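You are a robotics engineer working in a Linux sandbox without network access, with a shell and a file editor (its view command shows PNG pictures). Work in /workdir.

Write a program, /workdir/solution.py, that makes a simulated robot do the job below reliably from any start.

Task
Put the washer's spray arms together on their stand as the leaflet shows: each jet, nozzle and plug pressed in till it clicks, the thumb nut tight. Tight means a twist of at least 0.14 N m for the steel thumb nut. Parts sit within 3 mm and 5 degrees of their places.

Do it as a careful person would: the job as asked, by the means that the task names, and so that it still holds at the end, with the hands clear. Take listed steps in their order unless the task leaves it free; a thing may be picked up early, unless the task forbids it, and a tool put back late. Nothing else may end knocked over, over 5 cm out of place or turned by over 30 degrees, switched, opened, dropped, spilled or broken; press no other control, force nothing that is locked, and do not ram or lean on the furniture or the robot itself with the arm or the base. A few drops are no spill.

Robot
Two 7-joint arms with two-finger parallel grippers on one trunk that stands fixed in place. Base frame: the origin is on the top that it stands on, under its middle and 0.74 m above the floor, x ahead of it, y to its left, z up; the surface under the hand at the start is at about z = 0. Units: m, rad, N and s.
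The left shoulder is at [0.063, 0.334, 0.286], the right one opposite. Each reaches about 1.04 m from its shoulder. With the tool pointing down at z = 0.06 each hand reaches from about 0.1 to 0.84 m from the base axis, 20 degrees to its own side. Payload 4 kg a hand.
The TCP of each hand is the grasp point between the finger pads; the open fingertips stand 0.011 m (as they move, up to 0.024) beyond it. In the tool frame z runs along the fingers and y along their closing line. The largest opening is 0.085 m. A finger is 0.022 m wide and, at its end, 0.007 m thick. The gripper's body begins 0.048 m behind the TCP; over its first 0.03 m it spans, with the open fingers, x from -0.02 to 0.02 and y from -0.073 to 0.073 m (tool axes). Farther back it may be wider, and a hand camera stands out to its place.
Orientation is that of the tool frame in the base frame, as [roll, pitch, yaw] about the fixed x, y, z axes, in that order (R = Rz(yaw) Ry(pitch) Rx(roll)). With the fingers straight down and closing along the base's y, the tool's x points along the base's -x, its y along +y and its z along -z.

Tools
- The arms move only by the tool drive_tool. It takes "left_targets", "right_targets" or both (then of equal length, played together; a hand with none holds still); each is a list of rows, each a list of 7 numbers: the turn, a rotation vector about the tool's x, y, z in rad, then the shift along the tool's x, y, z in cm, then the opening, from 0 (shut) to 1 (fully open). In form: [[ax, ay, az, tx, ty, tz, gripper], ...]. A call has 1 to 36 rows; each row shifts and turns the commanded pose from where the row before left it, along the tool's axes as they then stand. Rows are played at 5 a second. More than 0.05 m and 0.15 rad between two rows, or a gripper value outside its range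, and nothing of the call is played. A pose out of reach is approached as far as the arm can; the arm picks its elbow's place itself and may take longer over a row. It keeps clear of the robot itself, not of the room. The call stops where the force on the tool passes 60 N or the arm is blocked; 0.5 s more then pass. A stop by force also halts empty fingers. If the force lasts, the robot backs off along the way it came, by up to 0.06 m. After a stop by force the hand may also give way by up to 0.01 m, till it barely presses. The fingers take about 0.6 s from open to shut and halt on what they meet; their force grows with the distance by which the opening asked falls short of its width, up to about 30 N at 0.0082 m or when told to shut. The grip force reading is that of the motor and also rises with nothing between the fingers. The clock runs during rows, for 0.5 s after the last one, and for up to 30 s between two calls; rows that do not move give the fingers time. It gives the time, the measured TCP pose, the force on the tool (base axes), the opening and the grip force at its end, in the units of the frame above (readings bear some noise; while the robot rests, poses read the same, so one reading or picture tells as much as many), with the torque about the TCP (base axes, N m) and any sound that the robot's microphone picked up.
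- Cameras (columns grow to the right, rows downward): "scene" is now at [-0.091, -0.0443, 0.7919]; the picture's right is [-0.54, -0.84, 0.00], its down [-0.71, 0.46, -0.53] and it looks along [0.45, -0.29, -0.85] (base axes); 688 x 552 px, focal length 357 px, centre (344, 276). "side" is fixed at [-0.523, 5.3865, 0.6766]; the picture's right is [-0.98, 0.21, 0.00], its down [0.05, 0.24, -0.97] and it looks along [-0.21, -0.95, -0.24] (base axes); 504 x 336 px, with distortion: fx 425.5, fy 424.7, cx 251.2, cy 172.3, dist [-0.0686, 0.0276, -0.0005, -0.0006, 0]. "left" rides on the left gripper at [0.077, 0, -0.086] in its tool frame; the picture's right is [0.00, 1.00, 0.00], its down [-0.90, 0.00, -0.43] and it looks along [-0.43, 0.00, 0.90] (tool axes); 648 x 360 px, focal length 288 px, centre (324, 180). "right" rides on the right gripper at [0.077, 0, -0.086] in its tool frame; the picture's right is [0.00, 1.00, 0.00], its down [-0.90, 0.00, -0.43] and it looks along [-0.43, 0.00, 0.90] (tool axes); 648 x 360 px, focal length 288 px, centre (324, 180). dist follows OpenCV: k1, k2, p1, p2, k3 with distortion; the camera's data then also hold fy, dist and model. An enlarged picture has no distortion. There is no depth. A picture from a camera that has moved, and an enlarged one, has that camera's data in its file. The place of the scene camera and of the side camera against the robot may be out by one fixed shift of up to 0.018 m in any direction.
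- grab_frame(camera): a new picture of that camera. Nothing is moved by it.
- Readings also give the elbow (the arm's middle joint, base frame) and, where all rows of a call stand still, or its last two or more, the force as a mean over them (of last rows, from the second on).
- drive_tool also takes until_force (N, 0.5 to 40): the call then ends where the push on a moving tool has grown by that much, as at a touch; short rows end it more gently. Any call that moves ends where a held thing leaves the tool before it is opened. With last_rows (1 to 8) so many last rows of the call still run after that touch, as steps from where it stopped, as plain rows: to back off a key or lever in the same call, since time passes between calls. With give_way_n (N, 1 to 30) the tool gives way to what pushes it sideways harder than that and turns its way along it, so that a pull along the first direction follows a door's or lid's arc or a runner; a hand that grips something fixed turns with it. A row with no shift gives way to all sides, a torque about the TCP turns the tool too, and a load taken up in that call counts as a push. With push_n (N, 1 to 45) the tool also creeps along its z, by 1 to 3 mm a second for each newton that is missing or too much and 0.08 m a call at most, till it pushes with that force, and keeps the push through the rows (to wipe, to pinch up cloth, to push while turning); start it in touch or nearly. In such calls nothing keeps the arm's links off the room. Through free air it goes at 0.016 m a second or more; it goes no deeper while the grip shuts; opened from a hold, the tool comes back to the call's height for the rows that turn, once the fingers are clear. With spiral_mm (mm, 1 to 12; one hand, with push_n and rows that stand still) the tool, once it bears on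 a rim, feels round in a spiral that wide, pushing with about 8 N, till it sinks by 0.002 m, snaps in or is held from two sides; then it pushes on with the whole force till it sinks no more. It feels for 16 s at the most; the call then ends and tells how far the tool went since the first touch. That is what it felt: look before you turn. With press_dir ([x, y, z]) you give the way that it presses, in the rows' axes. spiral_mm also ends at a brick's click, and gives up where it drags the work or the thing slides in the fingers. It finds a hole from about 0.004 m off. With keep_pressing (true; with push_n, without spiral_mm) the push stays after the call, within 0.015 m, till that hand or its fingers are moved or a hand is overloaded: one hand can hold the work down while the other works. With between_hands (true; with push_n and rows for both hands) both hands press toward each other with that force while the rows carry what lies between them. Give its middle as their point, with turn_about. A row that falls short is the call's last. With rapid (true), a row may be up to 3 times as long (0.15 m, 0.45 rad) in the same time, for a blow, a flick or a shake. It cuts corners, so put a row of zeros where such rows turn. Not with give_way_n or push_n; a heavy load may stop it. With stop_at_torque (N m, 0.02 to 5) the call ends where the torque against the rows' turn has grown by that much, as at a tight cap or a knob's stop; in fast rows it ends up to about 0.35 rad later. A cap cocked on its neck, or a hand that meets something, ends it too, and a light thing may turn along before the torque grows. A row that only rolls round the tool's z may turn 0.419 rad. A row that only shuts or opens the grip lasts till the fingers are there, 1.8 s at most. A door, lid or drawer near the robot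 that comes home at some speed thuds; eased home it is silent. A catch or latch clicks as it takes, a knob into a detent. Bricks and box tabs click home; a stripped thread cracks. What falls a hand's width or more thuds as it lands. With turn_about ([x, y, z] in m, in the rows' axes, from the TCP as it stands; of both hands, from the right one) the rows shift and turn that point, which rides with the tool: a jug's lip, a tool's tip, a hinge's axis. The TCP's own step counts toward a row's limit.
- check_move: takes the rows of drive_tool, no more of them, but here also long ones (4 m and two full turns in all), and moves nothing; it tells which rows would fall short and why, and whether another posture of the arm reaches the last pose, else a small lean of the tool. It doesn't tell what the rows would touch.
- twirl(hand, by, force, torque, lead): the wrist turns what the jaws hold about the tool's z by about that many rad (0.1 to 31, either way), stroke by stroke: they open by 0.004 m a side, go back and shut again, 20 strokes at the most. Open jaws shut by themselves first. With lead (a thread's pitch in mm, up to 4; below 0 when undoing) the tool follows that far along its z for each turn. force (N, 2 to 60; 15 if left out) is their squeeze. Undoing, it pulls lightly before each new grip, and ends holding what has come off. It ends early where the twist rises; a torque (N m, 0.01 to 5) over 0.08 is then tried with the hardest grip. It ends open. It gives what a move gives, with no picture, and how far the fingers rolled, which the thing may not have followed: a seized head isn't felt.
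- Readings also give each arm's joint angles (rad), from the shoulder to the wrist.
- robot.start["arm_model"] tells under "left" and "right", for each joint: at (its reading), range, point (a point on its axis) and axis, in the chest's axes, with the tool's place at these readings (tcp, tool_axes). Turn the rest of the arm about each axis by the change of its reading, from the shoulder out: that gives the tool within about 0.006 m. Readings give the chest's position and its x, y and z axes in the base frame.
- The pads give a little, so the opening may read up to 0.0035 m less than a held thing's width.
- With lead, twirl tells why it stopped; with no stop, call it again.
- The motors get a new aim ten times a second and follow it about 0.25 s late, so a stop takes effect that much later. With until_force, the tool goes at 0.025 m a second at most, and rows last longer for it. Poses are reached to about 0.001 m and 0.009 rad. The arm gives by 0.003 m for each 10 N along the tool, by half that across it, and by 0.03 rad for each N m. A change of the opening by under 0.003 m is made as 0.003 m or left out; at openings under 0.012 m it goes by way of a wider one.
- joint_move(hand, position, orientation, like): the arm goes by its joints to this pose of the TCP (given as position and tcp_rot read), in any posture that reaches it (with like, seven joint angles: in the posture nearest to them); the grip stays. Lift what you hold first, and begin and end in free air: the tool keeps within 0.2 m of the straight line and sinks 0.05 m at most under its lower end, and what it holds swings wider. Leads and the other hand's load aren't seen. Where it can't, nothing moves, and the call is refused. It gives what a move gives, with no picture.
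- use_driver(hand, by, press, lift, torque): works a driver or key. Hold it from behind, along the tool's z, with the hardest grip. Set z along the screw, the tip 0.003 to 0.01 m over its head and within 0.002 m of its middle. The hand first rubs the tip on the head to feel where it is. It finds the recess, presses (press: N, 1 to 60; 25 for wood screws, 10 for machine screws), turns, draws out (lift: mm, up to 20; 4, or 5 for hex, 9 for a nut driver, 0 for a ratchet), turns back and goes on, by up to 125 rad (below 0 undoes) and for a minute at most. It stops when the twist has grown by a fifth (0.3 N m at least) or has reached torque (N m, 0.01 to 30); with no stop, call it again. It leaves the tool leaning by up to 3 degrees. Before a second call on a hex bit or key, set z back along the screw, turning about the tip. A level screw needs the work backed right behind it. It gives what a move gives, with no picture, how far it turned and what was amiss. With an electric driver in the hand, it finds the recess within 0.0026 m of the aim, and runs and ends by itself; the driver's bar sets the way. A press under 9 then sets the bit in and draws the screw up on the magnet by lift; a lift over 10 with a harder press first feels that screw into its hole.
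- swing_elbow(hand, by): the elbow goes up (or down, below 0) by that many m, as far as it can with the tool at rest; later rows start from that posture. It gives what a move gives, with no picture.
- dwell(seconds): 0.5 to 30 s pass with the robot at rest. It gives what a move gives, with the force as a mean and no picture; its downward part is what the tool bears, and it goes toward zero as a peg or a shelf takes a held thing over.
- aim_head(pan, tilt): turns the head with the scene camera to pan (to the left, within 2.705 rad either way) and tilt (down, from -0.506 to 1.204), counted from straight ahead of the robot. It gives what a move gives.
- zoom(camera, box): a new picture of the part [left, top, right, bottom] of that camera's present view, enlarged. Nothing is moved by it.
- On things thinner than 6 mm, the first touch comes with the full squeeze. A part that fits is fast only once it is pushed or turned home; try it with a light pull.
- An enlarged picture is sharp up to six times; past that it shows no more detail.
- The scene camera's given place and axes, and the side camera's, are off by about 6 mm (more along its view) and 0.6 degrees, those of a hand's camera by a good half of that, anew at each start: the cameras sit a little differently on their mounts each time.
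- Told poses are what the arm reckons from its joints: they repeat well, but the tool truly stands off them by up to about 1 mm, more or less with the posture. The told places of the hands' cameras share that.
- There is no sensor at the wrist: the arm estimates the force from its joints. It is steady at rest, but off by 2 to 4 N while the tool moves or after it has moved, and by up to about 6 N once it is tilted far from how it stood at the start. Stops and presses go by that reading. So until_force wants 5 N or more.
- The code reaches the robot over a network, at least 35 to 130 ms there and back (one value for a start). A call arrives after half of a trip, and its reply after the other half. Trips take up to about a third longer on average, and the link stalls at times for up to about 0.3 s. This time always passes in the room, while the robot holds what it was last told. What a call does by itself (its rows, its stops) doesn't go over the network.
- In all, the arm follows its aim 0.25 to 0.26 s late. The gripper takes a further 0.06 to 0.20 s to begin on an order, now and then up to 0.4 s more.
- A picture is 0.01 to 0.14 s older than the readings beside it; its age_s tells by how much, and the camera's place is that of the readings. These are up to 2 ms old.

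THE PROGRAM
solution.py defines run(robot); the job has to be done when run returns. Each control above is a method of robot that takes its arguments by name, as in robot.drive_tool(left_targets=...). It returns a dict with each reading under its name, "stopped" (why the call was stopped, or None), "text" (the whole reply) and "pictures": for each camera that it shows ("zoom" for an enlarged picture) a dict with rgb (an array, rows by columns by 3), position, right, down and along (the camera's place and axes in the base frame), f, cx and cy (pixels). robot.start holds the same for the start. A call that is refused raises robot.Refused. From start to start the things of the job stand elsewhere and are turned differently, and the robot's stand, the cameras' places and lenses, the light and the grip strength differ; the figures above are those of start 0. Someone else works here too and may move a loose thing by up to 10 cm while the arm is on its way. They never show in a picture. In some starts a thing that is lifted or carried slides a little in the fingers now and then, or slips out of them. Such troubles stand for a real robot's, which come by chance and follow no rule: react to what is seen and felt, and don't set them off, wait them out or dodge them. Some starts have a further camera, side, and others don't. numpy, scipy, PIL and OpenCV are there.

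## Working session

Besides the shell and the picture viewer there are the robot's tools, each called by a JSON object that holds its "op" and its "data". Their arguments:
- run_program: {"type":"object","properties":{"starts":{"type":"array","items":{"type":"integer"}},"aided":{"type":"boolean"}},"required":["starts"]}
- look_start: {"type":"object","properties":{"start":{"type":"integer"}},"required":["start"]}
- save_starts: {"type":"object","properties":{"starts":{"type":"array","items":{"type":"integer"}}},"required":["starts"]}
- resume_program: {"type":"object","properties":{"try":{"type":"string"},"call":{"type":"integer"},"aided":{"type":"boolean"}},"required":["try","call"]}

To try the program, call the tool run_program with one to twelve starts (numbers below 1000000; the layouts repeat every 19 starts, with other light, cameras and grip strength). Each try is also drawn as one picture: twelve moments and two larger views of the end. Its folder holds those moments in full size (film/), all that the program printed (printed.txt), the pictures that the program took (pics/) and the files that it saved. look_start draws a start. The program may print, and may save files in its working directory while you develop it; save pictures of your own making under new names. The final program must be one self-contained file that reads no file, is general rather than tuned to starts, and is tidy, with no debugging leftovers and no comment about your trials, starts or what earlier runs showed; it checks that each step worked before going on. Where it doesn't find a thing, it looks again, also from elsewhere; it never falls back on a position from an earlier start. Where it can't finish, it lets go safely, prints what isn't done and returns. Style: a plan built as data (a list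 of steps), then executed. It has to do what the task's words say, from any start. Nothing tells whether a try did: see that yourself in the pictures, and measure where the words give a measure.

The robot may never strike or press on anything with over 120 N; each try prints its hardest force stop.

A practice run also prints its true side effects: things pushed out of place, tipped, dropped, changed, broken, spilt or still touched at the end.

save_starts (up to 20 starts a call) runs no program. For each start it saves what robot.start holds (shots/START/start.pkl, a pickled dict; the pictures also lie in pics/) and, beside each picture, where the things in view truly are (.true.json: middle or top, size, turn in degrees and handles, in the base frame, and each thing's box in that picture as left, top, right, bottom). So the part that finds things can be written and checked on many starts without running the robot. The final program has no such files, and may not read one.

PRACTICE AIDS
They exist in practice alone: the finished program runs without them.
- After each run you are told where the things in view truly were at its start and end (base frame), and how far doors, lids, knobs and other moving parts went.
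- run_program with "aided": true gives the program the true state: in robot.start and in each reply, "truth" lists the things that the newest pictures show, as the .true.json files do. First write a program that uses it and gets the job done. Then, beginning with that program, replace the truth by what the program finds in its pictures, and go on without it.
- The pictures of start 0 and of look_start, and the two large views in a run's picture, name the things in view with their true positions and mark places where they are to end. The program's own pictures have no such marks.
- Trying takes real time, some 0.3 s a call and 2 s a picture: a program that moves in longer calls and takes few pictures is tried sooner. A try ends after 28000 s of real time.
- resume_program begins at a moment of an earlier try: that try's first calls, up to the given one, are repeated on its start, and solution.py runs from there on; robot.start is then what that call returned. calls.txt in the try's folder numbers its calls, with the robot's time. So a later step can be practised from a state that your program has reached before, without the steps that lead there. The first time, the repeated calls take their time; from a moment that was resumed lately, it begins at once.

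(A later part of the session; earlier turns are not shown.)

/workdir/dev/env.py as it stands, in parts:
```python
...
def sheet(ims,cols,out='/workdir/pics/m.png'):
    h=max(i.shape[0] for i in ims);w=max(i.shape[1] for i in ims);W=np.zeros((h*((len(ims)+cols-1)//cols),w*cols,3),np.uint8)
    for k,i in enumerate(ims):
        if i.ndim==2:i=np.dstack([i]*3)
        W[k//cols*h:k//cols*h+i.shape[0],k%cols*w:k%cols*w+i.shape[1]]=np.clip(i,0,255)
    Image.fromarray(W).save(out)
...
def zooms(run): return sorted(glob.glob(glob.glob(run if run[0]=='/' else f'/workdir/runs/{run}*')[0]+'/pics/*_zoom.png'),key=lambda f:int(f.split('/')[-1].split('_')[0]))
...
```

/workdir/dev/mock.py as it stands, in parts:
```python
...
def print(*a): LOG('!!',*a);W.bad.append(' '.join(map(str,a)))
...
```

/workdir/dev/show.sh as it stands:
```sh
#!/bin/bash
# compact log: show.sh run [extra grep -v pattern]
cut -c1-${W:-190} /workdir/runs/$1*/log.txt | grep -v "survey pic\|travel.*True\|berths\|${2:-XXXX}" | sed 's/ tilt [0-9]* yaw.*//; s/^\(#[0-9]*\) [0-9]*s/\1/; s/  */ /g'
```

```bash
cd /workdir && W=230 dev/show.sh 041_start17 "feel short\|check" | awk -F'[# ]' '$2>735 && $2<925'
```

```text
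#739 hold pic 82 sup 0.68 seen 1.00 size 0.0 moved [-0.1 -0.3 -0.1] [ 1.7 -0.8 -1.3] 
#739 seat pic 82 sup 0.75 seen 0.29 size -0.1 shift [-0.3 1.2 -0.4] yaw 0.44
#742 hold pic 83 sup 0.67 seen 1.00 size 0.0 moved [-0. -0. -0.] [-0. -0.3 0. ] 
#742 seat pic 83 sup 0.76 seen 0.27 size -0.2 shift [-0.1 1. -0.4] yaw 0.46
#747 bear right 0.1:2 0.0:6
#748 hold pic 84 sup 0.71 seen 1.00 size 0.0 moved [-0. -0.1 -0. ] [ 0.1 -0.1 -0.1] 
#748 seat pic 84 sup 0.75 seen 0.18 size -0.0 shift [-0.2 1. -0.6] yaw 0.53
#748 sound -3.1988013816100147 [-1.4 3.2 1.6]
#756 bear right 0.7:2 1.2:3 2.4:6 3.0:8 4.0:7 4.6:10 5.3:13
#757 hold pic 85 sup 0.70 seen 0.81 size -0.2 moved [-0.1 0.1 -0.1] [-0.7 -0. 0.5] 
#757 seat pic 85 sup 0.86 seen 0.17 size 0.5 shift [-0.5 0.3 -0.7] yaw -0.03
#757 stuck True
#757 lowered height 5.2
#764 seat pic 86 sup 0.80 seen 0.24 size 0.6 shift [-0.2 0.7 -0.5] yaw 0.10
#764 seated pic 86 sup 0.93 seen 0.89 size -0.5 height 5.7 tilt 0.4 
#776 >> drive_tool {} ['heard: snap']
#776 bear right 0.9:0 2.1:0 2.6:0 2.9:0 4.2:0 5.0:0 5.0:2 5.1:6 5.2:10 5.4:12 9.2:8
#776 felt -1.0
#777 STEP fit the red nozzle (-58, 0, 96) real 1779 cpu 230
#788 gripped red nozzle 0.90 cost 0.00 w 13.6
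#792 hold pic 88 sup 0.77 seen 0.85 size -0.1 moved [-0.4 -0.2 -0.3] [ 0.7 -0.7 -0.6] 
#792 seat pic 88 sup 0.83 seen 0.15 size 0.4 shift [-0.7 0.1 -0.4] yaw 0.11
#798 bear right 1.4:0 1.5:3 1.4:6
#799 hold pic 89 sup 0.77 seen 0.83 size -0.1 moved [ 0. -0. -0.] [ 0.1 0.1 -0.1] 
#799 seat pic 89 sup 0.90 seen 0.10 size 0.8 shift [-0.7 0.6 -0.6] yaw 0.08
#799 sound -3.7281160264815285 [3.7 0.7 2.2]
#809 bear right 1.1:0 1.9:1 2.4:1 3.5:3 3.9:4 4.7:7 5.8:9 6.2:11 6.8:15
#810 hold pic 90 sup 0.78 seen 0.63 size -0.2 moved [-0.1 0.1 -0.1] [-0.5 -0.7 0.4] 
#810 seat pic 90 sup 0.79 seen 0.07 size 0.7 shift [-0.5 0.4 -0.7] yaw 0.16
#810 stuck True
#810 lowered height 3.7
#817 seat pic 91 sup 0.78 seen 0.21 size 1.0 shift [ 0. 0.3 -0.7] yaw 0.32
#817 seated pic 91 sup 0.96 seen 0.87 size -1.2 height 3.4 tilt 0.2 
#824 >> drive_tool {} ['heard: snap']
#824 bear right 1.4:1 2.7:3 3.2:4 3.3:7 4.7:9(-0.7,0.7) 6.5:8
#824 felt 0.3
#825 STEP fit the red nozzle (106, 0, 96) real 1838 cpu 235
#836 gripped red nozzle 0.90 cost 0.92 w 14.1
#841 hold pic 93 sup 0.72 seen 1.00 size -0.0 moved [-0.3 0. -0.2] [ 0.5 -0.6 -0.4] 
#841 seat pic 93 sup 0.68 seen 0.29 size -1.2 shift [ 0.7 2. -0.3] yaw 0.66
#848 bear right 0.9:0 1.3:0 1.4:2 1.7:5
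#849 hold pic 94 sup 0.72 seen 1.00 size -0.0 moved [-0.1 -0. -0.1] [ 0.1 -0.4 -0. ] 
#849 seat pic 94 sup 0.53 seen 0.14 size -0.2 shift [0.1 0.2 0. ] yaw -0.51
#849 sound -2.9649952042051226 [-4.3 -1.4 2.8]
#853 bear right 0.9:0 1.0:2 1.4:5
#854 hold pic 95 sup 0.72 seen 1.00 size 0.2 moved [0.1 0.1 0.1] [-0.1 0.1 0.1] 
#854 seat pic 95 sup 0.55 seen 0.17 size 0.0 shift [-0.1 -0.1 0.1] yaw -0.49
#854 sound 0.0794631727203738 [-0.3 -0.7 2.4]
#861 bear right 1.4:0 1.6:2 2.2:4 2.2:8 2.2:10 2.4:15
#862 hold pic 96 sup 0.71 seen 0.93 size 0.2 moved [-0.1 0. 0. ] [-0.1 0.1 0.1] 
#862 seat pic 96 sup 0.56 seen 0.16 size -0.0 shift [-0.1 -0.3 0.4] yaw -0.55
#862 stuck True
#862 lowered height 8.1
#864 >> drive_tool {} ['heard: thud']
#869 seat pic 97 sup 0.67 seen 0.33 size -0.1 shift [-0.2 1.3 -0.2] yaw 0.34
#869 seated pic 97 sup 0.12 seen 1.00 size 0.2 height 7.0 tilt 2.1 
#869 !! fit the red nozzle: the red nozzle does not show in its place
#872 seat pic 98 sup 0.65 seen 0.09 size 0.4 shift [-0.3 1.2 -0.2] yaw 0.26
#872 seated pic 98 sup 0.14 seen 1.00 size -0.1 height 6.3 tilt 2.5 
#872 !! fit the red nozzle: the red nozzle does not show in its place
#875 seat pic 99 sup 0.69 seen 0.16 size 0.3 shift [-0.1 1.1 -0. ] yaw 0.25
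#875 seated pic 99 sup 0.16 seen 0.88 size 0.1 height 6.0 tilt 2.9 
#875 search red nozzle 2 [ 0.5 -0.3 0.1]
#878 !! fit the red nozzle: the red nozzle does not show in its place
#888 gripped red nozzle 0.27 cost 0.22 w 14.1
#894 laid down [ 90. -280. 6.9]
#905 gripped red nozzle 0.90 cost 0.00 w 13.6
#911 hold pic 104 sup 0.72 seen 0.85 size 0.0 moved [ 0.3 -0.4 0.1] [ 2.2 -0.2 -1.7] 
#911 seat pic 104 sup 0.72 seen 0.29 size -0.9 shift [ 0.7 1.9 -0.6] yaw 0.67
#914 hold pic 105 sup 0.77 seen 0.84 size 0.0 moved [-0. -0.1 -0. ] [ 0.1 -0.2 -0.1] 
#914 seat pic 105 sup 0.74 seen 0.27 size -1.1 shift [ 0.5 2. -0.4] yaw 0.63
#921 bear right 0.8:1 0.8:3 2.0:3 4.1:4
#922 hold pic 106 sup 0.73 seen 0.85 size -0.0 moved [0.1 0.2 0.1] [-0.3 0.2 0.2] 
#922 seat pic 106 sup 0.35 seen 0.08 size -0.3 shift [-1.1 -0.2 1.6] yaw 1.01
#922 sound None None
#922 lowered height None
#923 !! fit the red nozzle: the red nozzle does not go in
```

```bash
cd /workdir && cat dev/env.py && cat src/74_gauges.py
```

```text
import glob,pickle,json,time,sys
from PIL import Image
for _f in sorted(glob.glob('/workdir/src/*.py')): exec(compile(open(_f).read(),_f,'exec'))
np.set_printoptions(precision=3,suppress=True,linewidth=170)
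def start(s): return pickle.load(open(f'/workdir/shots/{s}/start.pkl','rb'))
def sheet(ims,cols,out='/workdir/pics/m.png'):
    h=max(i.shape[0] for i in ims);w=max(i.shape[1] for i in ims);W=np.zeros((h*((len(ims)+cols-1)//cols),w*cols,3),np.uint8)
    for k,i in enumerate(ims):
        if i.ndim==2:i=np.dstack([i]*3)
        W[k//cols*h:k//cols*h+i.shape[0],k%cols*w:k%cols*w+i.shape[1]]=np.clip(i,0,255)
    Image.fromarray(W).save(out)
def overlay(view,items,gain=1.5,up=1,crop=None):
    im=cv2.resize(np.clip(view.rgb*gain,0,255).astype(np.uint8),None,fx=up,fy=up,interpolation=cv2.INTER_CUBIC);allp=[]
    for it in items:
        shape,pose=it[:2];_,px,n,w,_=visible_edges(shape,pose,view,it[2] if len(it)>2 else None);allp.append(px)
        for (u,v),ww in zip((px+.5)*up-.5,w): im[int(round(v)),int(round(u))]=(255,0,255) if ww>.6 else (0,255,255)
    if crop:
        px=np.vstack(allp)*up;c=(px.min(0)+px.max(0))/2;x0=int(np.clip(c[0]-crop[0]/2,0,im.shape[1]-crop[0]));y0=int(np.clip(c[1]-crop[1]/2,0,im.shape[0]-crop[1]));im=im[y0:y0+crop[1],x0:x0+crop[0]]
    return im
def residuals(shape,pose,view,screen=None,reach=3):
    pts,px,n,w,_=visible_edges(shape,pose,view,screen)
    if len(pts)<1: return pts,px,n,w,np.zeros(0),np.zeros(0)
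    pl,st=edge_candidates(view,px,n,reach);m=st*np.exp(-.5*(pl/(.6*reach))**2);b=m.argmax(1);e=np.arange(len(b))
    return pts,px,n,w,pl[e,b],m[e,b]
def bundle(build,x0,sig,iters=(6,4,3,3,2,2),verbose=True,fsc=.5):
    """build(x)->[(shape,pose,view,screen)]; x: dict; sig: dict of prior sigmas. Point identity via nearest 3D match."""
    from scipy.spatial import cKDTree
    names=list(sig);x=dict(x0)
    for reach in iters:
        base=build(x);R=[residuals(*b,reach=reach) for b in base];J=[]
        for k in names:
            h=sig[k]*0.01;x2=dict(x);x2[k]+=h;col=[]
            for b,r in zip(build(x2),R):
                if len(r[0])==0: continue
                p2=b[1].out(b[0].edges(b[1].into(b[2].eye.p))[0]);d,i=cKDTree(p2).query(r[0]);dv=((b[2].pixels(p2[i])-r[1])*r[2]).sum(1)/0.01
                dv[d>0.0003]=0;col.append(dv)
            J.append(np.concatenate(col))
        J=np.array(J).T;res=np.concatenate([r[4] for r in R]);w0=np.concatenate([r[3]*r[5] for r in R]);st=np.array([(x[k]-x0[k])/sig[k] for k in names]);d=np.zeros(len(names))
        for _ in range(5):
            w=w0/(1+((res-J@d)/max(fsc,reach*.25))**2)/.5**2*.3;H=J.T@(J*w[:,None])+np.eye(len(names));d=np.linalg.solve(H,J.T@(w*res)-st)
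        for k,dd in zip(names,d): x[k]+=dd*sig[k]
    sd=np.sqrt(np.diag(np.linalg.inv(H)))
    if verbose: print(' '.join('%s=%.2f(%.2f)'%(k,x[k],s*sig[k]) for k,s in zip(names,sd) if k[0]!='_'),'| rms %.2f sup %.2f'%(np.sqrt(np.average((res-J@d)**2,weights=w)),w0.sum()/np.concatenate([r[3] for r in R]).sum()))
    return x
def P6(x,k): return Pose(np.array([x[k+c] for c in 'xyz'])/1000,turn(np.radians([x[k+c] for c in 'abc'])))
def add6(x,sig,k,sp,sr):
    for c in 'xyz': x[k+c]=0.;sig[k+c]=sp
    for c in 'abc': x[k+c]=0.;sig[k+c]=sr
class _U(pickle.Unpickler):
    def persistent_load(s,k): return None if k[0]=='none' else globals()[k[1]] if k[0]=='cls' else next(x for x in KINDS if x.name==k[1])
def states(run,tags=None):
    run=glob.glob(f'/workdir/runs/{run}*')[0]
    with open(run+'/states.pkl','rb') as f:
        while True:
            try: d=_U(f).load()
            except EOFError: return
            if tags is None or d['tag'] in tags: d['run']=run;yield d
def view_of(d):
    v=d['view'];rgb=np.array(Image.open(zooms(d['run'])[getattr(v,'pic',d['pic'])]))
    return View(dict(rgb=rgb,f=v.f,cx=v.centre[0]+.5,cy=v.centre[1]+.5),v.eye,v.screen)
def zooms(run): return sorted(glob.glob(glob.glob(run if run[0]=='/' else f'/workdir/runs/{run}*')[0]+'/pics/*_zoom.png'),key=lambda f:int(f.split('/')[-1].split('_')[0]))
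def mocked(name):
    with open('/tmp/mock/%s.pkl'%name,'rb') as f:
        while True:
            try: yield _U(f).load()
            except EOFError: return
def why(P,move):
    arm,(fh,fl)=move.arm,P.obstacles[move.arm]
    if arm.chain.slack(arm.chain.posture(move.pose))<.06: return 'reach'
    if arm.ease(move.pose,fl)<.06: return 'links'
    if hand_gap(move.pose,move.opening,fh)<.0003: return 'hand'
    if arm.ease(move.hover,fl)<.06: return 'uplinks'
    if len(move.watch) and fh.hide(move.hover.out(arm.mount.p),move.watch).any(): return 'view'
    return 'ok' if P.strain(move) is not None else 'gap'
from collections import Counter
def ptxt(p): y,l=yaw_and_lean(p);return '%s yaw %.0f lean %.0f'%(np.round(p.p*1000),math.degrees(y),math.degrees(l))
def fit_of(s):
    sc=next(states('021_start0' if s==0 else '038_start%d'%s if s<7 else '039_start%d'%s,('surveyed',)))['scout'];f=Fitter(sc.bench,sc.arms,sc)
    for a in sc.arms: a.is_calibrated=True
    f.seats={p:Thing(p.kind,f.bench.stand*flat_pose(p.x/1000,p.y/1000,p.yaw,p.z/1000)) for p in LEAFLET_ORDER}
    return f
# ---------------------------------------------------------------- measuring at the stand

TOPPLED = 0.72


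def measure_hold(arm, view, screen=()):
    """How the held part truly lies between the fingers."""
    held = arm.held
    screen = finger_solids(arm.width) + palm_solids(arm.width) + moved(screen, arm.pose.inverse())
    own = view.seen_from(arm.pose, Solids(screen))
    pads = Pose((0.0, 0.0, fingertip(arm.width) - 0.008))
    pitches = np.linspace(-0.09, 0.09, 7) if held.kind.form == "bar" else np.linspace(-0.4, 0.4, 9)
    poses = [pads * Pose(R=about_y(pitch)) * pads.inverse() * held.pose for pitch in pitches]
    starts = [held.pose] + scan(held.kind.shape, poses, [own], (0.006, 0.0, 0.006), 0.0008, count=3)
    skew, size_doubt = (0.05, 0.04) if held.kind.form == "peg" else (0.01, 0.01)
    twists = freedom((0.0012, 0.0004, 0.0012), (skew, 0.1, skew))
    return best_fit(held.kind.shape, starts, [own], twists, None, (12, 8, 5, 3, 2), held.pose, size_doubt)


def measure_seat(bench, view, seat):
    """Where a view shows a seat: by the arm that has the hole, or by the stand and what sits on its spindle."""
    if seat.kind.form == "peg":
        last = max(number for number, thing in enumerate(bench.fitted) if thing.kind.form == "bar")
        marks = bench.fitted[last:]
        twists = freedom((0.001, 0.001, 0.0007), (0.003, 0.003, 0.01))
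    else:
        marks = [thing for thing in bench.fitted if thing.kind.form == "washer"][-1:]
        twists = freedom((0.0015, 0.0015, 0.0007), (0.002, 0.002, 0.005))
    frame = Pose(seat.pose.p)
    shapes = [thing.kind.shape.at(frame.inverse() * thing.pose) for thing in marks]
    others = solids_of(thing for thing in bench.fitted + bench.loose if thing not in marks)
    if seat.kind.form == "peg":
        others += moved(STAND.solids, bench.stand)
    else:
        shapes.append(STAND.at(frame.inverse() * bench.stand))
    shape, screen = sum(shapes[1:], shapes[0]), Solids(others)
    starts = [frame] + scan(shape, [frame], [view], (0.004, 0.004, 0.0), 0.0008, screen, count=2)
    result = best_fit(shape, starts, [view], twists, screen, prior=frame)
    return result._replace(pose=result.pose * frame.inverse() * seat.pose)


def measure_hole(bench, view, peg, shown):
    """Where a view shows the rim of a hole that is about at a pose, with a held peg near it."""
    rim = bore(0, 0, 0, HOLE_RADII[peg.kind is NOZZLE], 0.0004)
    small = solids_of(thing for thing in [peg] + bench.fitted + bench.loose if thing.kind.form != "bar")
    screen = Solids(moved(STAND.solids, bench.stand) + [solid._replace(half=solid.half + 0.0008) for solid in small])
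    starts = [shown] + scan(rim, [shown], [view], (0.004, 0.004, 0.0), 0.0004, screen, count=5)
    return best_fit(rim, starts, [view], freedom((0.002, 0.002, 0.0)), screen, (4, 3, 2), shown, 0.02)


def measure_seated(bench, view, seat, most):
    """A part on its spindle or in its hole, no more than `most` over its seat; the seat; and the height between."""
    covered = copy.copy(view)
    covered.screen = Solids(view.screen.members + seat.solids() + moved(seat.solids(), Pose(most * UP / 2)))
    shown = measure_seat(bench, covered, seat).pose
    screen = Solids(moved(STAND.solids, bench.stand) + solids_of(bench.fitted + bench.loose))
    starts = scan(seat.kind.shape, [shown.raised(most / 2)], [view], (0, 0, most / 2 + 0.001), 0.0006, screen, count=3)
    result = best_fit(seat.kind.shape, starts, [view], freedom((0.0004, 0.0004, 0.002), (0.03, 0.03, 0.01)), screen)
    ends = [(side * seat.kind.half_length * (seat.kind.form == "bar"), 0.0, 0.0) for side in (1, -1)]
    return result, shown, float(shown.into(result.pose.out(ends))[:, 2].max())


def measure_toppled(view, seat):
    """A peg that has keeled over in the mouth of its hole."""
    lift = seat.kind.radius * math.sin(TOPPLED)
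    leaning = Pose((0.001 + lift * math.tan(TOPPLED), 0.0, lift), about_y(TOPPLED))
    starts = scan(seat.kind.shape, [seat.pose * flat_pose(0, 0, yaw) * leaning for yaw in YAWS], [view],
                  (0.003, 0.003, 0.0), 0.0008, count=4)
    return best_fit(seat.kind.shape, starts, [view], freedom((0.001, 0.001, 0.0005), (0.1, 0.1, 0.1)))
```

```bash
cd /workdir && cat src/50_parts.py src/60_arm.py
```

```text
# ---------------------------------------------------------------- the stand and the parts (sizes in mm)

PLATE_TOP, FLANGE_TOP, SPINDLE_TOP = 0.006, 0.024, 0.1175
SADDLE_HALF = 0.00565
PLATE_HALF = np.array([0.104, 0.134])
HOLE_RADII = (4.65, 3.7)
SADDLES = ((106.0, 24.8, 33.7, 43.6, 0.0), (82.8, 18.7, 79.4, 88.8, math.pi / 2))


def box(low, high):
    return block(Pose(), np.array(low) / 1000, np.array(high) / 1000)


def saddle(distance, half_width, seat, top, yaw):
    """A fork that holds a spray arm, across the y axis and then turned by `yaw`."""
    ear = [(half_width, top - 2), (half_width - 2, top), (half_width - 3.7, top), (half_width - 5.7, top - 2),
           (half_width - 5.7, seat)]
    shape = prism([(-half_width, 6), (half_width, 6), *ear, *[(-x, y) for x, y in ear[::-1]]], -5.65, 5.65, 0.003)
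    shape.solids = [box((-half_width, 6, -5.65), (half_width, seat, 5.65))] + [
        box((side * half_width, seat, -5.65), (side * (half_width - 5.7), top, 5.65)) for side in (1, -1)]
    return shape.at(flat_pose(0, 0, yaw) * Pose((0.0, distance / 1000, 0.0), turn((math.pi / 2, 0.0, 0.0))))


def stand_shape():
    shape = prism(rounded(208, 267.5, 1, 1), 0, 6, 0.005)
    shape.solids = [box((-104, -134, 0), (104, 134, 6))]
    shape += lathe([(24, 6), (24, 10), (20, 10), (20, 24), (7, 24), (7, 102), (4, 106), (4, 116.5), (3, 117.5),
                    (0, 117.5)], 0.002)
    for *sizes, yaw in SADDLES:
        shape += saddle(*sizes, yaw) + saddle(*sizes, yaw + math.pi)
    return shape


def leaflet_shape():
    """The leaflet's outline and frame lines, from the middle of its foot; it leans back toward x."""
    shape = Shape()
    for (y0, z0), (y1, z1) in (
            *[((-210, z), (210, z)) for z in (0, 297)], *[((y, 0), (y, 297)) for y in (-210, 210)],
            *[((-202, z), (202, z)) for z in (93, 181)], ((0, 8), (0, 265)),
            *[((y, 93), (y, 265)) for y in (-101, 101)]):
        shape += line((0, y0, z0), (0, y1, z1), 0.008)
    shape.solids = [box((0, -210, -6), (30, 210, 297))]
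    shape = shape.at(Pose((0.0, 0.0, 0.006), about_y(math.radians(30.3))))
    shape.solids += [box((60, -210, 0), (193, 210, 100)), box((110, -210, 100), (193, 210, 190))]
    return shape


def pad_shape(opening):
    """The edges of the finger pads that the hand's own camera sees."""
    inner, tip = 500 * opening + 3.6 * opening, 1000 * fingertip(opening)
    base, shape = tip - 37.5, Shape()
    for side in (1, -1):
        for (x0, y0, z0), (x1, y1, z1) in (
                ((11, 6.65, base + 1), (11, 6.65, tip - 8)), ((11, 1.55, base + 1), (11, 1.55, tip - 5)),
                ((11, 2, base), (11, 6, base)), ((9.4, 1, tip - 1), (9.4, 6, tip - 1)),
                ((-11, 0, base + 3), (-11, 0, tip - 7)), ((-6, 0, tip), (6, 0, tip)),
                ((10, 1.55, base), (-10, 1.55, base))):
            shape += line((x0, side * (inner + y0), z0), (x1, side * (inner + y1), z1), 0.0007)
    return shape


class Kind:
    """A sort of part. Its form is a washer or a bar, with the origin under its middle, or a peg, with the origin
    in its shoulder, the head up and the stem down."""

    def __init__(self, name, form, colour, shape, radius, height, **sizes):
        self.name, self.form, self.colour, self.shape = name, form, colour, shape
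        self.radius, self.height = radius / 1000, height / 1000
        self.stem = sizes.get("stem", 0.0) / 1000
        self.half_length = sizes.get("half_length", radius) / 1000
        self.barrel = sizes.get("barrel", height) / 1000
        self.holes = [side * x / 1000 for x in sizes.get("holes", ()) for side in (1, -1)]
        self.points = np.vstack([surface(solid, 0.008) for solid in shape.solids])


def washer(name, colour, radius, height, hole, outer_chamfer, inner_chamfer, hub=0.0):
    """A ring; a narrower hub under it does not show from above."""
    shape = lathe([(hole, hub), (radius - outer_chamfer, hub), (radius, hub + outer_chamfer),
                   (radius, height - outer_chamfer), (radius - outer_chamfer, height), (hole + inner_chamfer, height),
                   (hole, height - inner_chamfer), (hole, hub)], 0.0015)
    shape.solids = [drum(Pose(), radius / 1000, 0.0, (height - inner_chamfer) / 1000)]
    return Kind(name, "washer", colour, shape, radius, height)


def bar(name, colour, length, width, height, corner, holes, hole_radius, hub):
    shape = prism(rounded(length, width, corner), 0, height, 0.004) + hub
    shape.solids.append(box((1 - length / 2, -width / 2, 0), (length / 2 - 1, width / 2, height)))
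    for x in holes:
        shape += bore(x, 0, height, hole_radius) + bore(-x, 0, height, hole_radius)
    return Kind(name, "bar", colour, shape, width / 2, height, half_length=length / 2, holes=holes)


def peg(name, colour, radius, barrel, crown, height, stem_radius, stem):
    shape = lathe([(0, -stem), (stem_radius - 1.3, -stem), (stem_radius, 1.9 - stem), (stem_radius, 0), (radius, 0),
                   (radius, barrel), (crown, height), (0, height)], 0.0007)
    return Kind(name, "peg", colour, shape, radius, height, stem=stem, barrel=barrel)


STAND, LEAFLET = stand_shape(), leaflet_shape()
RING = washer("bearing ring", "green", 18, 10, 7.5, 0.7, 1.1)
SLEEVE = washer("spacer sleeve", "black", 12.9, 22, 7.5, 0.5, 1.0)
BUSH = washer("brass bush", "yellow", 13.95, 8, 7.5, 0.5, 1.0)
NUT = washer("thumb nut", "steel", 14.95, 16, 4.35, 0.75, 0.45, hub=5.3)
WASH_ARM = bar("wash arm", "steel", 340, 35.9, 18, 12, (154, 122, 90, 55), HOLE_RADII[0], lathe(
    [(16.3, 18), (16.3, 23.4), (15.7, 24), (8.7, 24), (7.7, 23), (7.7, 20)], 0.002))
RINSE_ARM = bar("rinse arm", "grey", 250, 24, 16, 8, (106, 58), HOLE_RADII[1], bore(0, 0, 16, 7.3))
PLUG = peg("black end plug", "black", 8.8, 12.5, 7.3, 14.05, 4.4, 10)
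ORANGE_JET = peg("orange jet", "orange", 8.42, 11.1, 5.4, 15.1, 4.4, 10)
BLUE_JET = peg("blue jet", "blue", 8.42, 11.1, 5.4, 15.1, 4.4, 10)
NOZZLE = peg("red nozzle", "red", 6.88, 10.5, 4.0, 13.95, 3.4, 9)
KINDS = (WASH_ARM, RINSE_ARM, RING, SLEEVE, BUSH, NUT, PLUG, ORANGE_JET, BLUE_JET, NOZZLE)


class Thing:
    """A part at a pose, and how well the pictures bore that out."""

    def __init__(self, kind, pose, merit=1.0):
        self.kind, self.pose, self.merit = kind, pose, merit

    @property
    def middle(self):
        return self.pose.out((0.0, 0.0, self.kind.height / 2))

    @property
    def axis(self):
        return self.pose.R[:, 2]

    @property
    def points(self):
        return self.pose.out(self.kind.points)

    @property
    def foot(self):
        return self.points[:, 2].min()

    @property
    def is_lying(self):
        return abs(self.axis[2]) < 0.9

    def solids(self, margin=0.0):
        return moved(self.kind.shape.solids, self.pose, margin)

    def sinks_into(self, solids):
        return Solids(solids).clearance(np.vstack([self.points, self.middle])) < -0.003

    def overlaps(self, other):
        return self.sinks_into(other.solids()) or other.sinks_into(self.solids())


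def solids_of(things, margin=0.0):
    return [solid for thing in things for solid in thing.solids(margin)]


def resting(kind, middle, axis, level):
    """The pose of a part that rests at a level with its middle over a point; its axis is level, up or down."""
    height = kind.radius if abs(axis[2]) < 0.7 else kind.height / 2
    return axis_pose(np.array([middle[0], middle[1], level + height]) - np.array(axis) * kind.height / 2, axis)
# ---------------------------------------------------------------- one arm

FRAME = np.array([648.0, 360.0])
FOCAL_LENGTH = 288.0


class Setback(Exception):
    """A step did not work this time."""


class Refusal(Setback):
    """The robot did not take a call."""


class Arm:
    """One arm with its hand and camera: plans its ways, drives it and keeps its readings."""

    def __init__(self, robot, side, readings):
        self.robot, self.side, self.readings = robot, side, readings
        chest = Pose(readings["chest position"], np.transpose(readings["chest axes"]))
        self.chain = Chain(readings["arm_model"][side], chest)
        self.foot = drum(Pose((*self.chain.points[0][:2], 0.0)), 0.052, 0.0, self.chain.shoulder[2] + 0.06, 0.006)
        self.mount, self.is_calibrated = CAMERA_MOUNT, False
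        self.aim, self.drift = self.measured(), np.zeros(3)
        self.grip = self.opening = self.width
        self.held = None
        self.clicks = 0
        self.bench = self.other = self.home = None
        self.note_camera(readings["pictures"].get(side))

    # readings

    def reading(self, name):
        return self.readings[f"{self.side}_{name}"]

    def measured(self):
        return Pose(self.reading("position"), Rotation.from_euler("xyz", self.reading("tcp_rot")).as_matrix())

    @property
    def pose(self):
        """Where the tool is, in the frame in which the pictures are measured."""
        return self.aim.shifted(self.drift)

    @property
    def joints(self):
        return np.array(self.reading("joint angles"))

    @property
    def width(self):
        return self.reading("gripper_width")

    @property
    def force(self):
        return np.array(self.reading("force"))

    def call(self, control, **arguments):
        try:
            reply = getattr(self.robot, control)(**arguments)
        except self.robot.Refused as refusal:
            raise Refusal(f"{control} was refused: {refusal}") from refusal
        self.readings.update((key, value) for key, value in reply.items() if key != "pictures")
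        self.clicks += bool(re.search("heard:.*(snap|click)", reply["text"]))
        return reply

    # pictures

    def note_camera(self, picture):
        """The tool's pose as a picture's camera tells it, which is steadier than the tool's own reading."""
        if picture is None:
            return None
        tool = told_pose(picture) * CAMERA_MOUNT.inverse()
        if np.linalg.norm(tool.p - self.aim.p) < 0.005:
            self.drift = tool.p - self.aim.p
        return tool

    def picture(self, box):
        return self.call("zoom", camera=self.side, box=[float(edge) for edge in box])["pictures"]["zoom"]

    def calibrate(self):
        """Find the camera's true place on the hand from the finger pads, wide open and half open."""
        pictures = []
        for opening, box in ((WIDEST, (130, 190, 518, 360)), (0.04, (216, 185, 432, 305))):
            self.set_grip(opening)
            pictures.append((self.picture(box), self.width))
        mount, support = camera_mount(pictures)
        if support > 0.75:
            self.mount, self.is_calibrated = mount, True

    def screen(self):
        """What the robot and its load hide from this hand's camera."""
        hand = finger_solids(self.width) + palm_solids(self.width) + (self.held.solids() if self.held else [])
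        return Solids(moved(hand, self.pose) + self.link_solids() + [self.foot, self.other.foot] + self.other.body())

    def look(self, box):
        picture = self.picture(box)
        return View(picture, self.note_camera(picture) * self.mount, self.screen())

    def frame_pixels(self, pose, points):
        """Where points show in the camera's whole picture with the tool at a pose."""
        local = (pose * self.mount).into(points)
        return FRAME / 2 + FOCAL_LENGTH * local[:, :2] / np.maximum(local[:, 2:], 1e-3)

    def look_at(self, points, border):
        """An enlarged view of the points and of a border round them."""
        points = np.reshape(points, (-1, 3))
        around = (points[:, None] + border * np.vstack([self.pose.R.T, -self.pose.R.T])).reshape(-1, 3)
        pixels = np.clip(self.frame_pixels(self.pose, around), 0.0, FRAME)
        size = FRAME * np.clip((np.ptp(pixels, axis=0) / FRAME).max(), 1 / 6, 1.0)
        corner = np.clip((pixels.min(0) + pixels.max(0) - size) / 2, 0.0, FRAME - size)
        return self.look((*corner, *(corner + size)))

    # room

    def link_solids(self, pose=None):
        """The arm's links as they stand, or as they would with the tool at a pose."""
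        links = self.chain.links(self.joints if pose is None else self.chain.posture(pose))[1]
        return [rod(a - 0.03 * unit(b - a), b + 0.03 * unit(b - a), radius) for a, b, radius in links]

    def body(self, pose=None):
        hand = finger_solids(self.width) + palm_solids(self.width) + wrist_solids()
        return moved(hand, pose or self.pose) + self.link_solids(pose)

    def obstacles(self, extra=(), other_at=None):
        """What the hand, and what the arm's links, have to keep off."""
        shared = self.bench.solids() + list(extra) + [self.other.foot] + moved(self.other.body(other_at), Pose(), 0.015)
        return Solids(shared + [self.foot]), Solids(shared)

    def router(self, extra=()):
        return Router(self.chain, self.opening, self.held, *self.obstacles(extra))

    def ease(self, pose, solids):
        """How far the joints are from their ends at a pose, in rad; below zero where the arm cannot take it."""
        joints = self.chain.posture(pose)
        slack = self.chain.slack(joints)
        if slack > 0 and solids.clearance(*link_balls(self.chain.links(joints)[1])) < 0.012:
            return -1.0
        return slack

    # motion

    def rows(self, poses):
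        rows, last = [], self.pose
        for pose in poses:
            step = last.inverse() * pose
            rows.append([float(x) for x in (*turn_of(step.R), *(100 * step.p), min(1.0, self.grip / WIDEST))])
            last = pose
        return rows

    def drive(self, poses, **options):
        """Play poses as rows. Tells why the arm stopped short, or None."""
        for first in range(0, len(poses), 36):
            some = poses[first:first + 36]
            reply = self.call("drive_tool", **{f"{self.side}_targets": self.rows(some)}, **options)
            self.aim = some[-1].shifted(-self.drift)
            stopped = reply["stopped"] or ("out of reach" if "out of reach" in reply["text"] else None)
            if stopped:
                self.resume()
                return stopped
        return None

    def resume(self):
        """Take up the tool's pose after a call that ended somewhere else than its rows."""
        measured = self.measured()
        self.aim = Pose(measured.p, measured.R if self.aim.apart(measured)[1] > 0.012 else self.aim.R)

    def move(self, poses):
        stopped = self.drive(poses)
        if stopped:
            raise Setback(f"the {self.side} arm was stopped: {stopped}")

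    def slide(self, goal, step=0.045):
        self.move(straight(self.pose, goal, step))

    def feel(self, goal, force, step=0.004):
        """Go straight to a goal, or as far as to a touch. Tells how far short of the goal the tool is."""
        self.drive(straight(self.pose, goal, step), until_force=force)
        return float(np.linalg.norm(self.measured().p + self.drift - goal.p))

    def bear_down(self, point, course, steering):
        """Push a point of the tool down step by step, and yield how far it has sunk and the force that it meets.
        `course` tells from the way gone under load, and from the load, how far aside the point is to be; what the arm
        yields sideways is made up for, and `steering` is the share of a miss that each step corrects."""
        start, origin, rest = self.pose, self.measured().out(point), self.force[2]
        give, trim = self.chain.give(self.joints, point)[:, 2], np.zeros(3)
        down = touch = 0.0
        while down < 0.06:
            gone, load = self.measured().out(point) - origin, max(self.force[2] - rest, 0.0)
            yield -gone[2], load
            touch = gone[2] if load < 2 else touch
            aside = course(touch - gone[2], load)
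            trim = np.clip(trim + steering * (aside - gone) * (load > 2), -0.003, 0.003)
            down += 0.001 + 1.5 * give[2] * (load > 1.5)
            self.slide(start.shifted((aside + trim - give * load) * LEVEL - down * UP))

    @contextlib.contextmanager
    def under_load(self):
        """While the arm yields to a load, take the tool to be where it is measured, not where it is told to be."""
        aim, drift = self.aim, self.drift
        self.aim = Pose(self.measured().p, aim.R)
        try:
            yield
        finally:
            self.aim, self.drift = aim, drift

        self.grip = opening
        self.move([self.pose])
        self.opening = max(self.width, opening)

    def lift(self, way):
        """Lift a part that has just been taken; where something overhangs it, draw it out first."""
        router, start = self.router(), self.pose.raised(0.002)

        def is_free(out):
            poses = straight(start, out, 0.006) + straight(out, out.shifted(2 * way), 0.006)
            return all(router.gap(pose) > -0.001 for pose in poses) and self.ease(out, router.for_links) > 0.03

        outs = (start.shifted(length * heading(angle)) for length in (0.015, 0.03, 0.05) for angle in YAWS[::2])
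        out = None if is_free(start) else next(filter(is_free, outs), None)
        if out:
            self.move([start] + straight(start, out, 0.008))
        self.slide(self.pose.shifted(way), 0.015)

    def swing(self, way):
        """Go by the joints from stop to stop, in shorter legs where one is refused. Tells whether the tool arrived."""
        stops = way[::-1]
        while stops:
            pose, joints = stops.pop()
            aim = pose.shifted(-self.drift)
            try:
                reply = self.call("joint_move", hand=self.side, position=aim.p.tolist(), like=joints.tolist(),
                                  orientation=Rotation.from_matrix(aim.R).as_euler("xyz").tolist())
            except Refusal:
                if np.abs(joints - self.joints).max() < 0.6:
                    return False
                halfway = (joints + self.joints) / 2
                stops += [(pose, joints), (self.chain.forward(halfway)[0], halfway)]
                continue
            self.aim = aim
            if reply["stopped"]:
                self.resume()
                raise Setback(f"the {self.side} arm was stopped: {reply['stopped']}")
        return True

    def route(self, router, goal):
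        """Go to a goal straight or by the joints. Tells whether there was a way."""
        if router.is_straight(self.joints, self.pose, goal):
            self.slide(goal)
            return True
        start, ways = self.aim, itertools.islice(router.ways(self.joints, self.pose, goal), 4)
        return any(self.aim is start and self.swing(way) for way in ways)

    def travel(self, goal, opening=None, extra=()):
        """Go to a goal by a safe way, with the fingers at `opening`. False if there is no such way."""
        if opening is not None and self.opening > opening:
            self.set_grip(opening)
        router, steps_left = self.router(extra), 4
        while not self.route(router, goal):
            step = router.step_back(self.joints, self.pose) if steps_left else None
            if step is None:
                return False
            self.slide(step)
            steps_left -= 1
        if opening is not None and self.grip < opening:
            self.set_grip(opening)
        return True

    def can_slide(self, goal):
        reply = self.call("check_move", **{f"{self.side}_targets": self.rows(straight(self.pose, goal))})
        return "fall short" not in reply["text"]

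    def take_bench(self, bench):
        """Note the bench, and choose a home: a high pose beside the work, as far out as the walls allow."""
        self.bench, shoulder, furniture = bench, self.chain.shoulder, Solids(bench.furniture())
        for bearing in math.copysign(1, shoulder[1]) * np.linspace(1.3, -0.2, 7):
            self.home = Pose(shoulder + 0.29 * heading(bearing), tool_axes(bearing)).at_height(0.39)
            if hand_gap(self.home, WIDEST, furniture) > 0.025:
                break

    @property
    def is_parked(self):
        return self.pose.is_near(self.home, 0.02, 0.2)

    def park(self):
        return self.is_parked or self.travel(self.home)

    def take_turn(self):
        """Have the other arm make room."""
        if not (self.other.park() or (self.park() and self.other.park())):
            raise Setback(f"the {self.other.side} arm finds no way out of the work")
```

```bash
cd /workdir && cat > /tmp/v.py <<'E'
exec(open('/workdir/dev/env.py').read())
z=zooms('041_start17')
ims=[np.clip(np.array(Image.open(z[i]))[...,:3]*1.3,0,255) for i in (93,94,95,96,97,106)]
print([i.shape for i in ims])
sheet(ims,2)
E
python3 /tmp/v.py
```

```text
[(360, 648, 3), (360, 648, 3), (360, 648, 3), (360, 648, 3), (360, 648, 3), (360, 648, 3)]
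```

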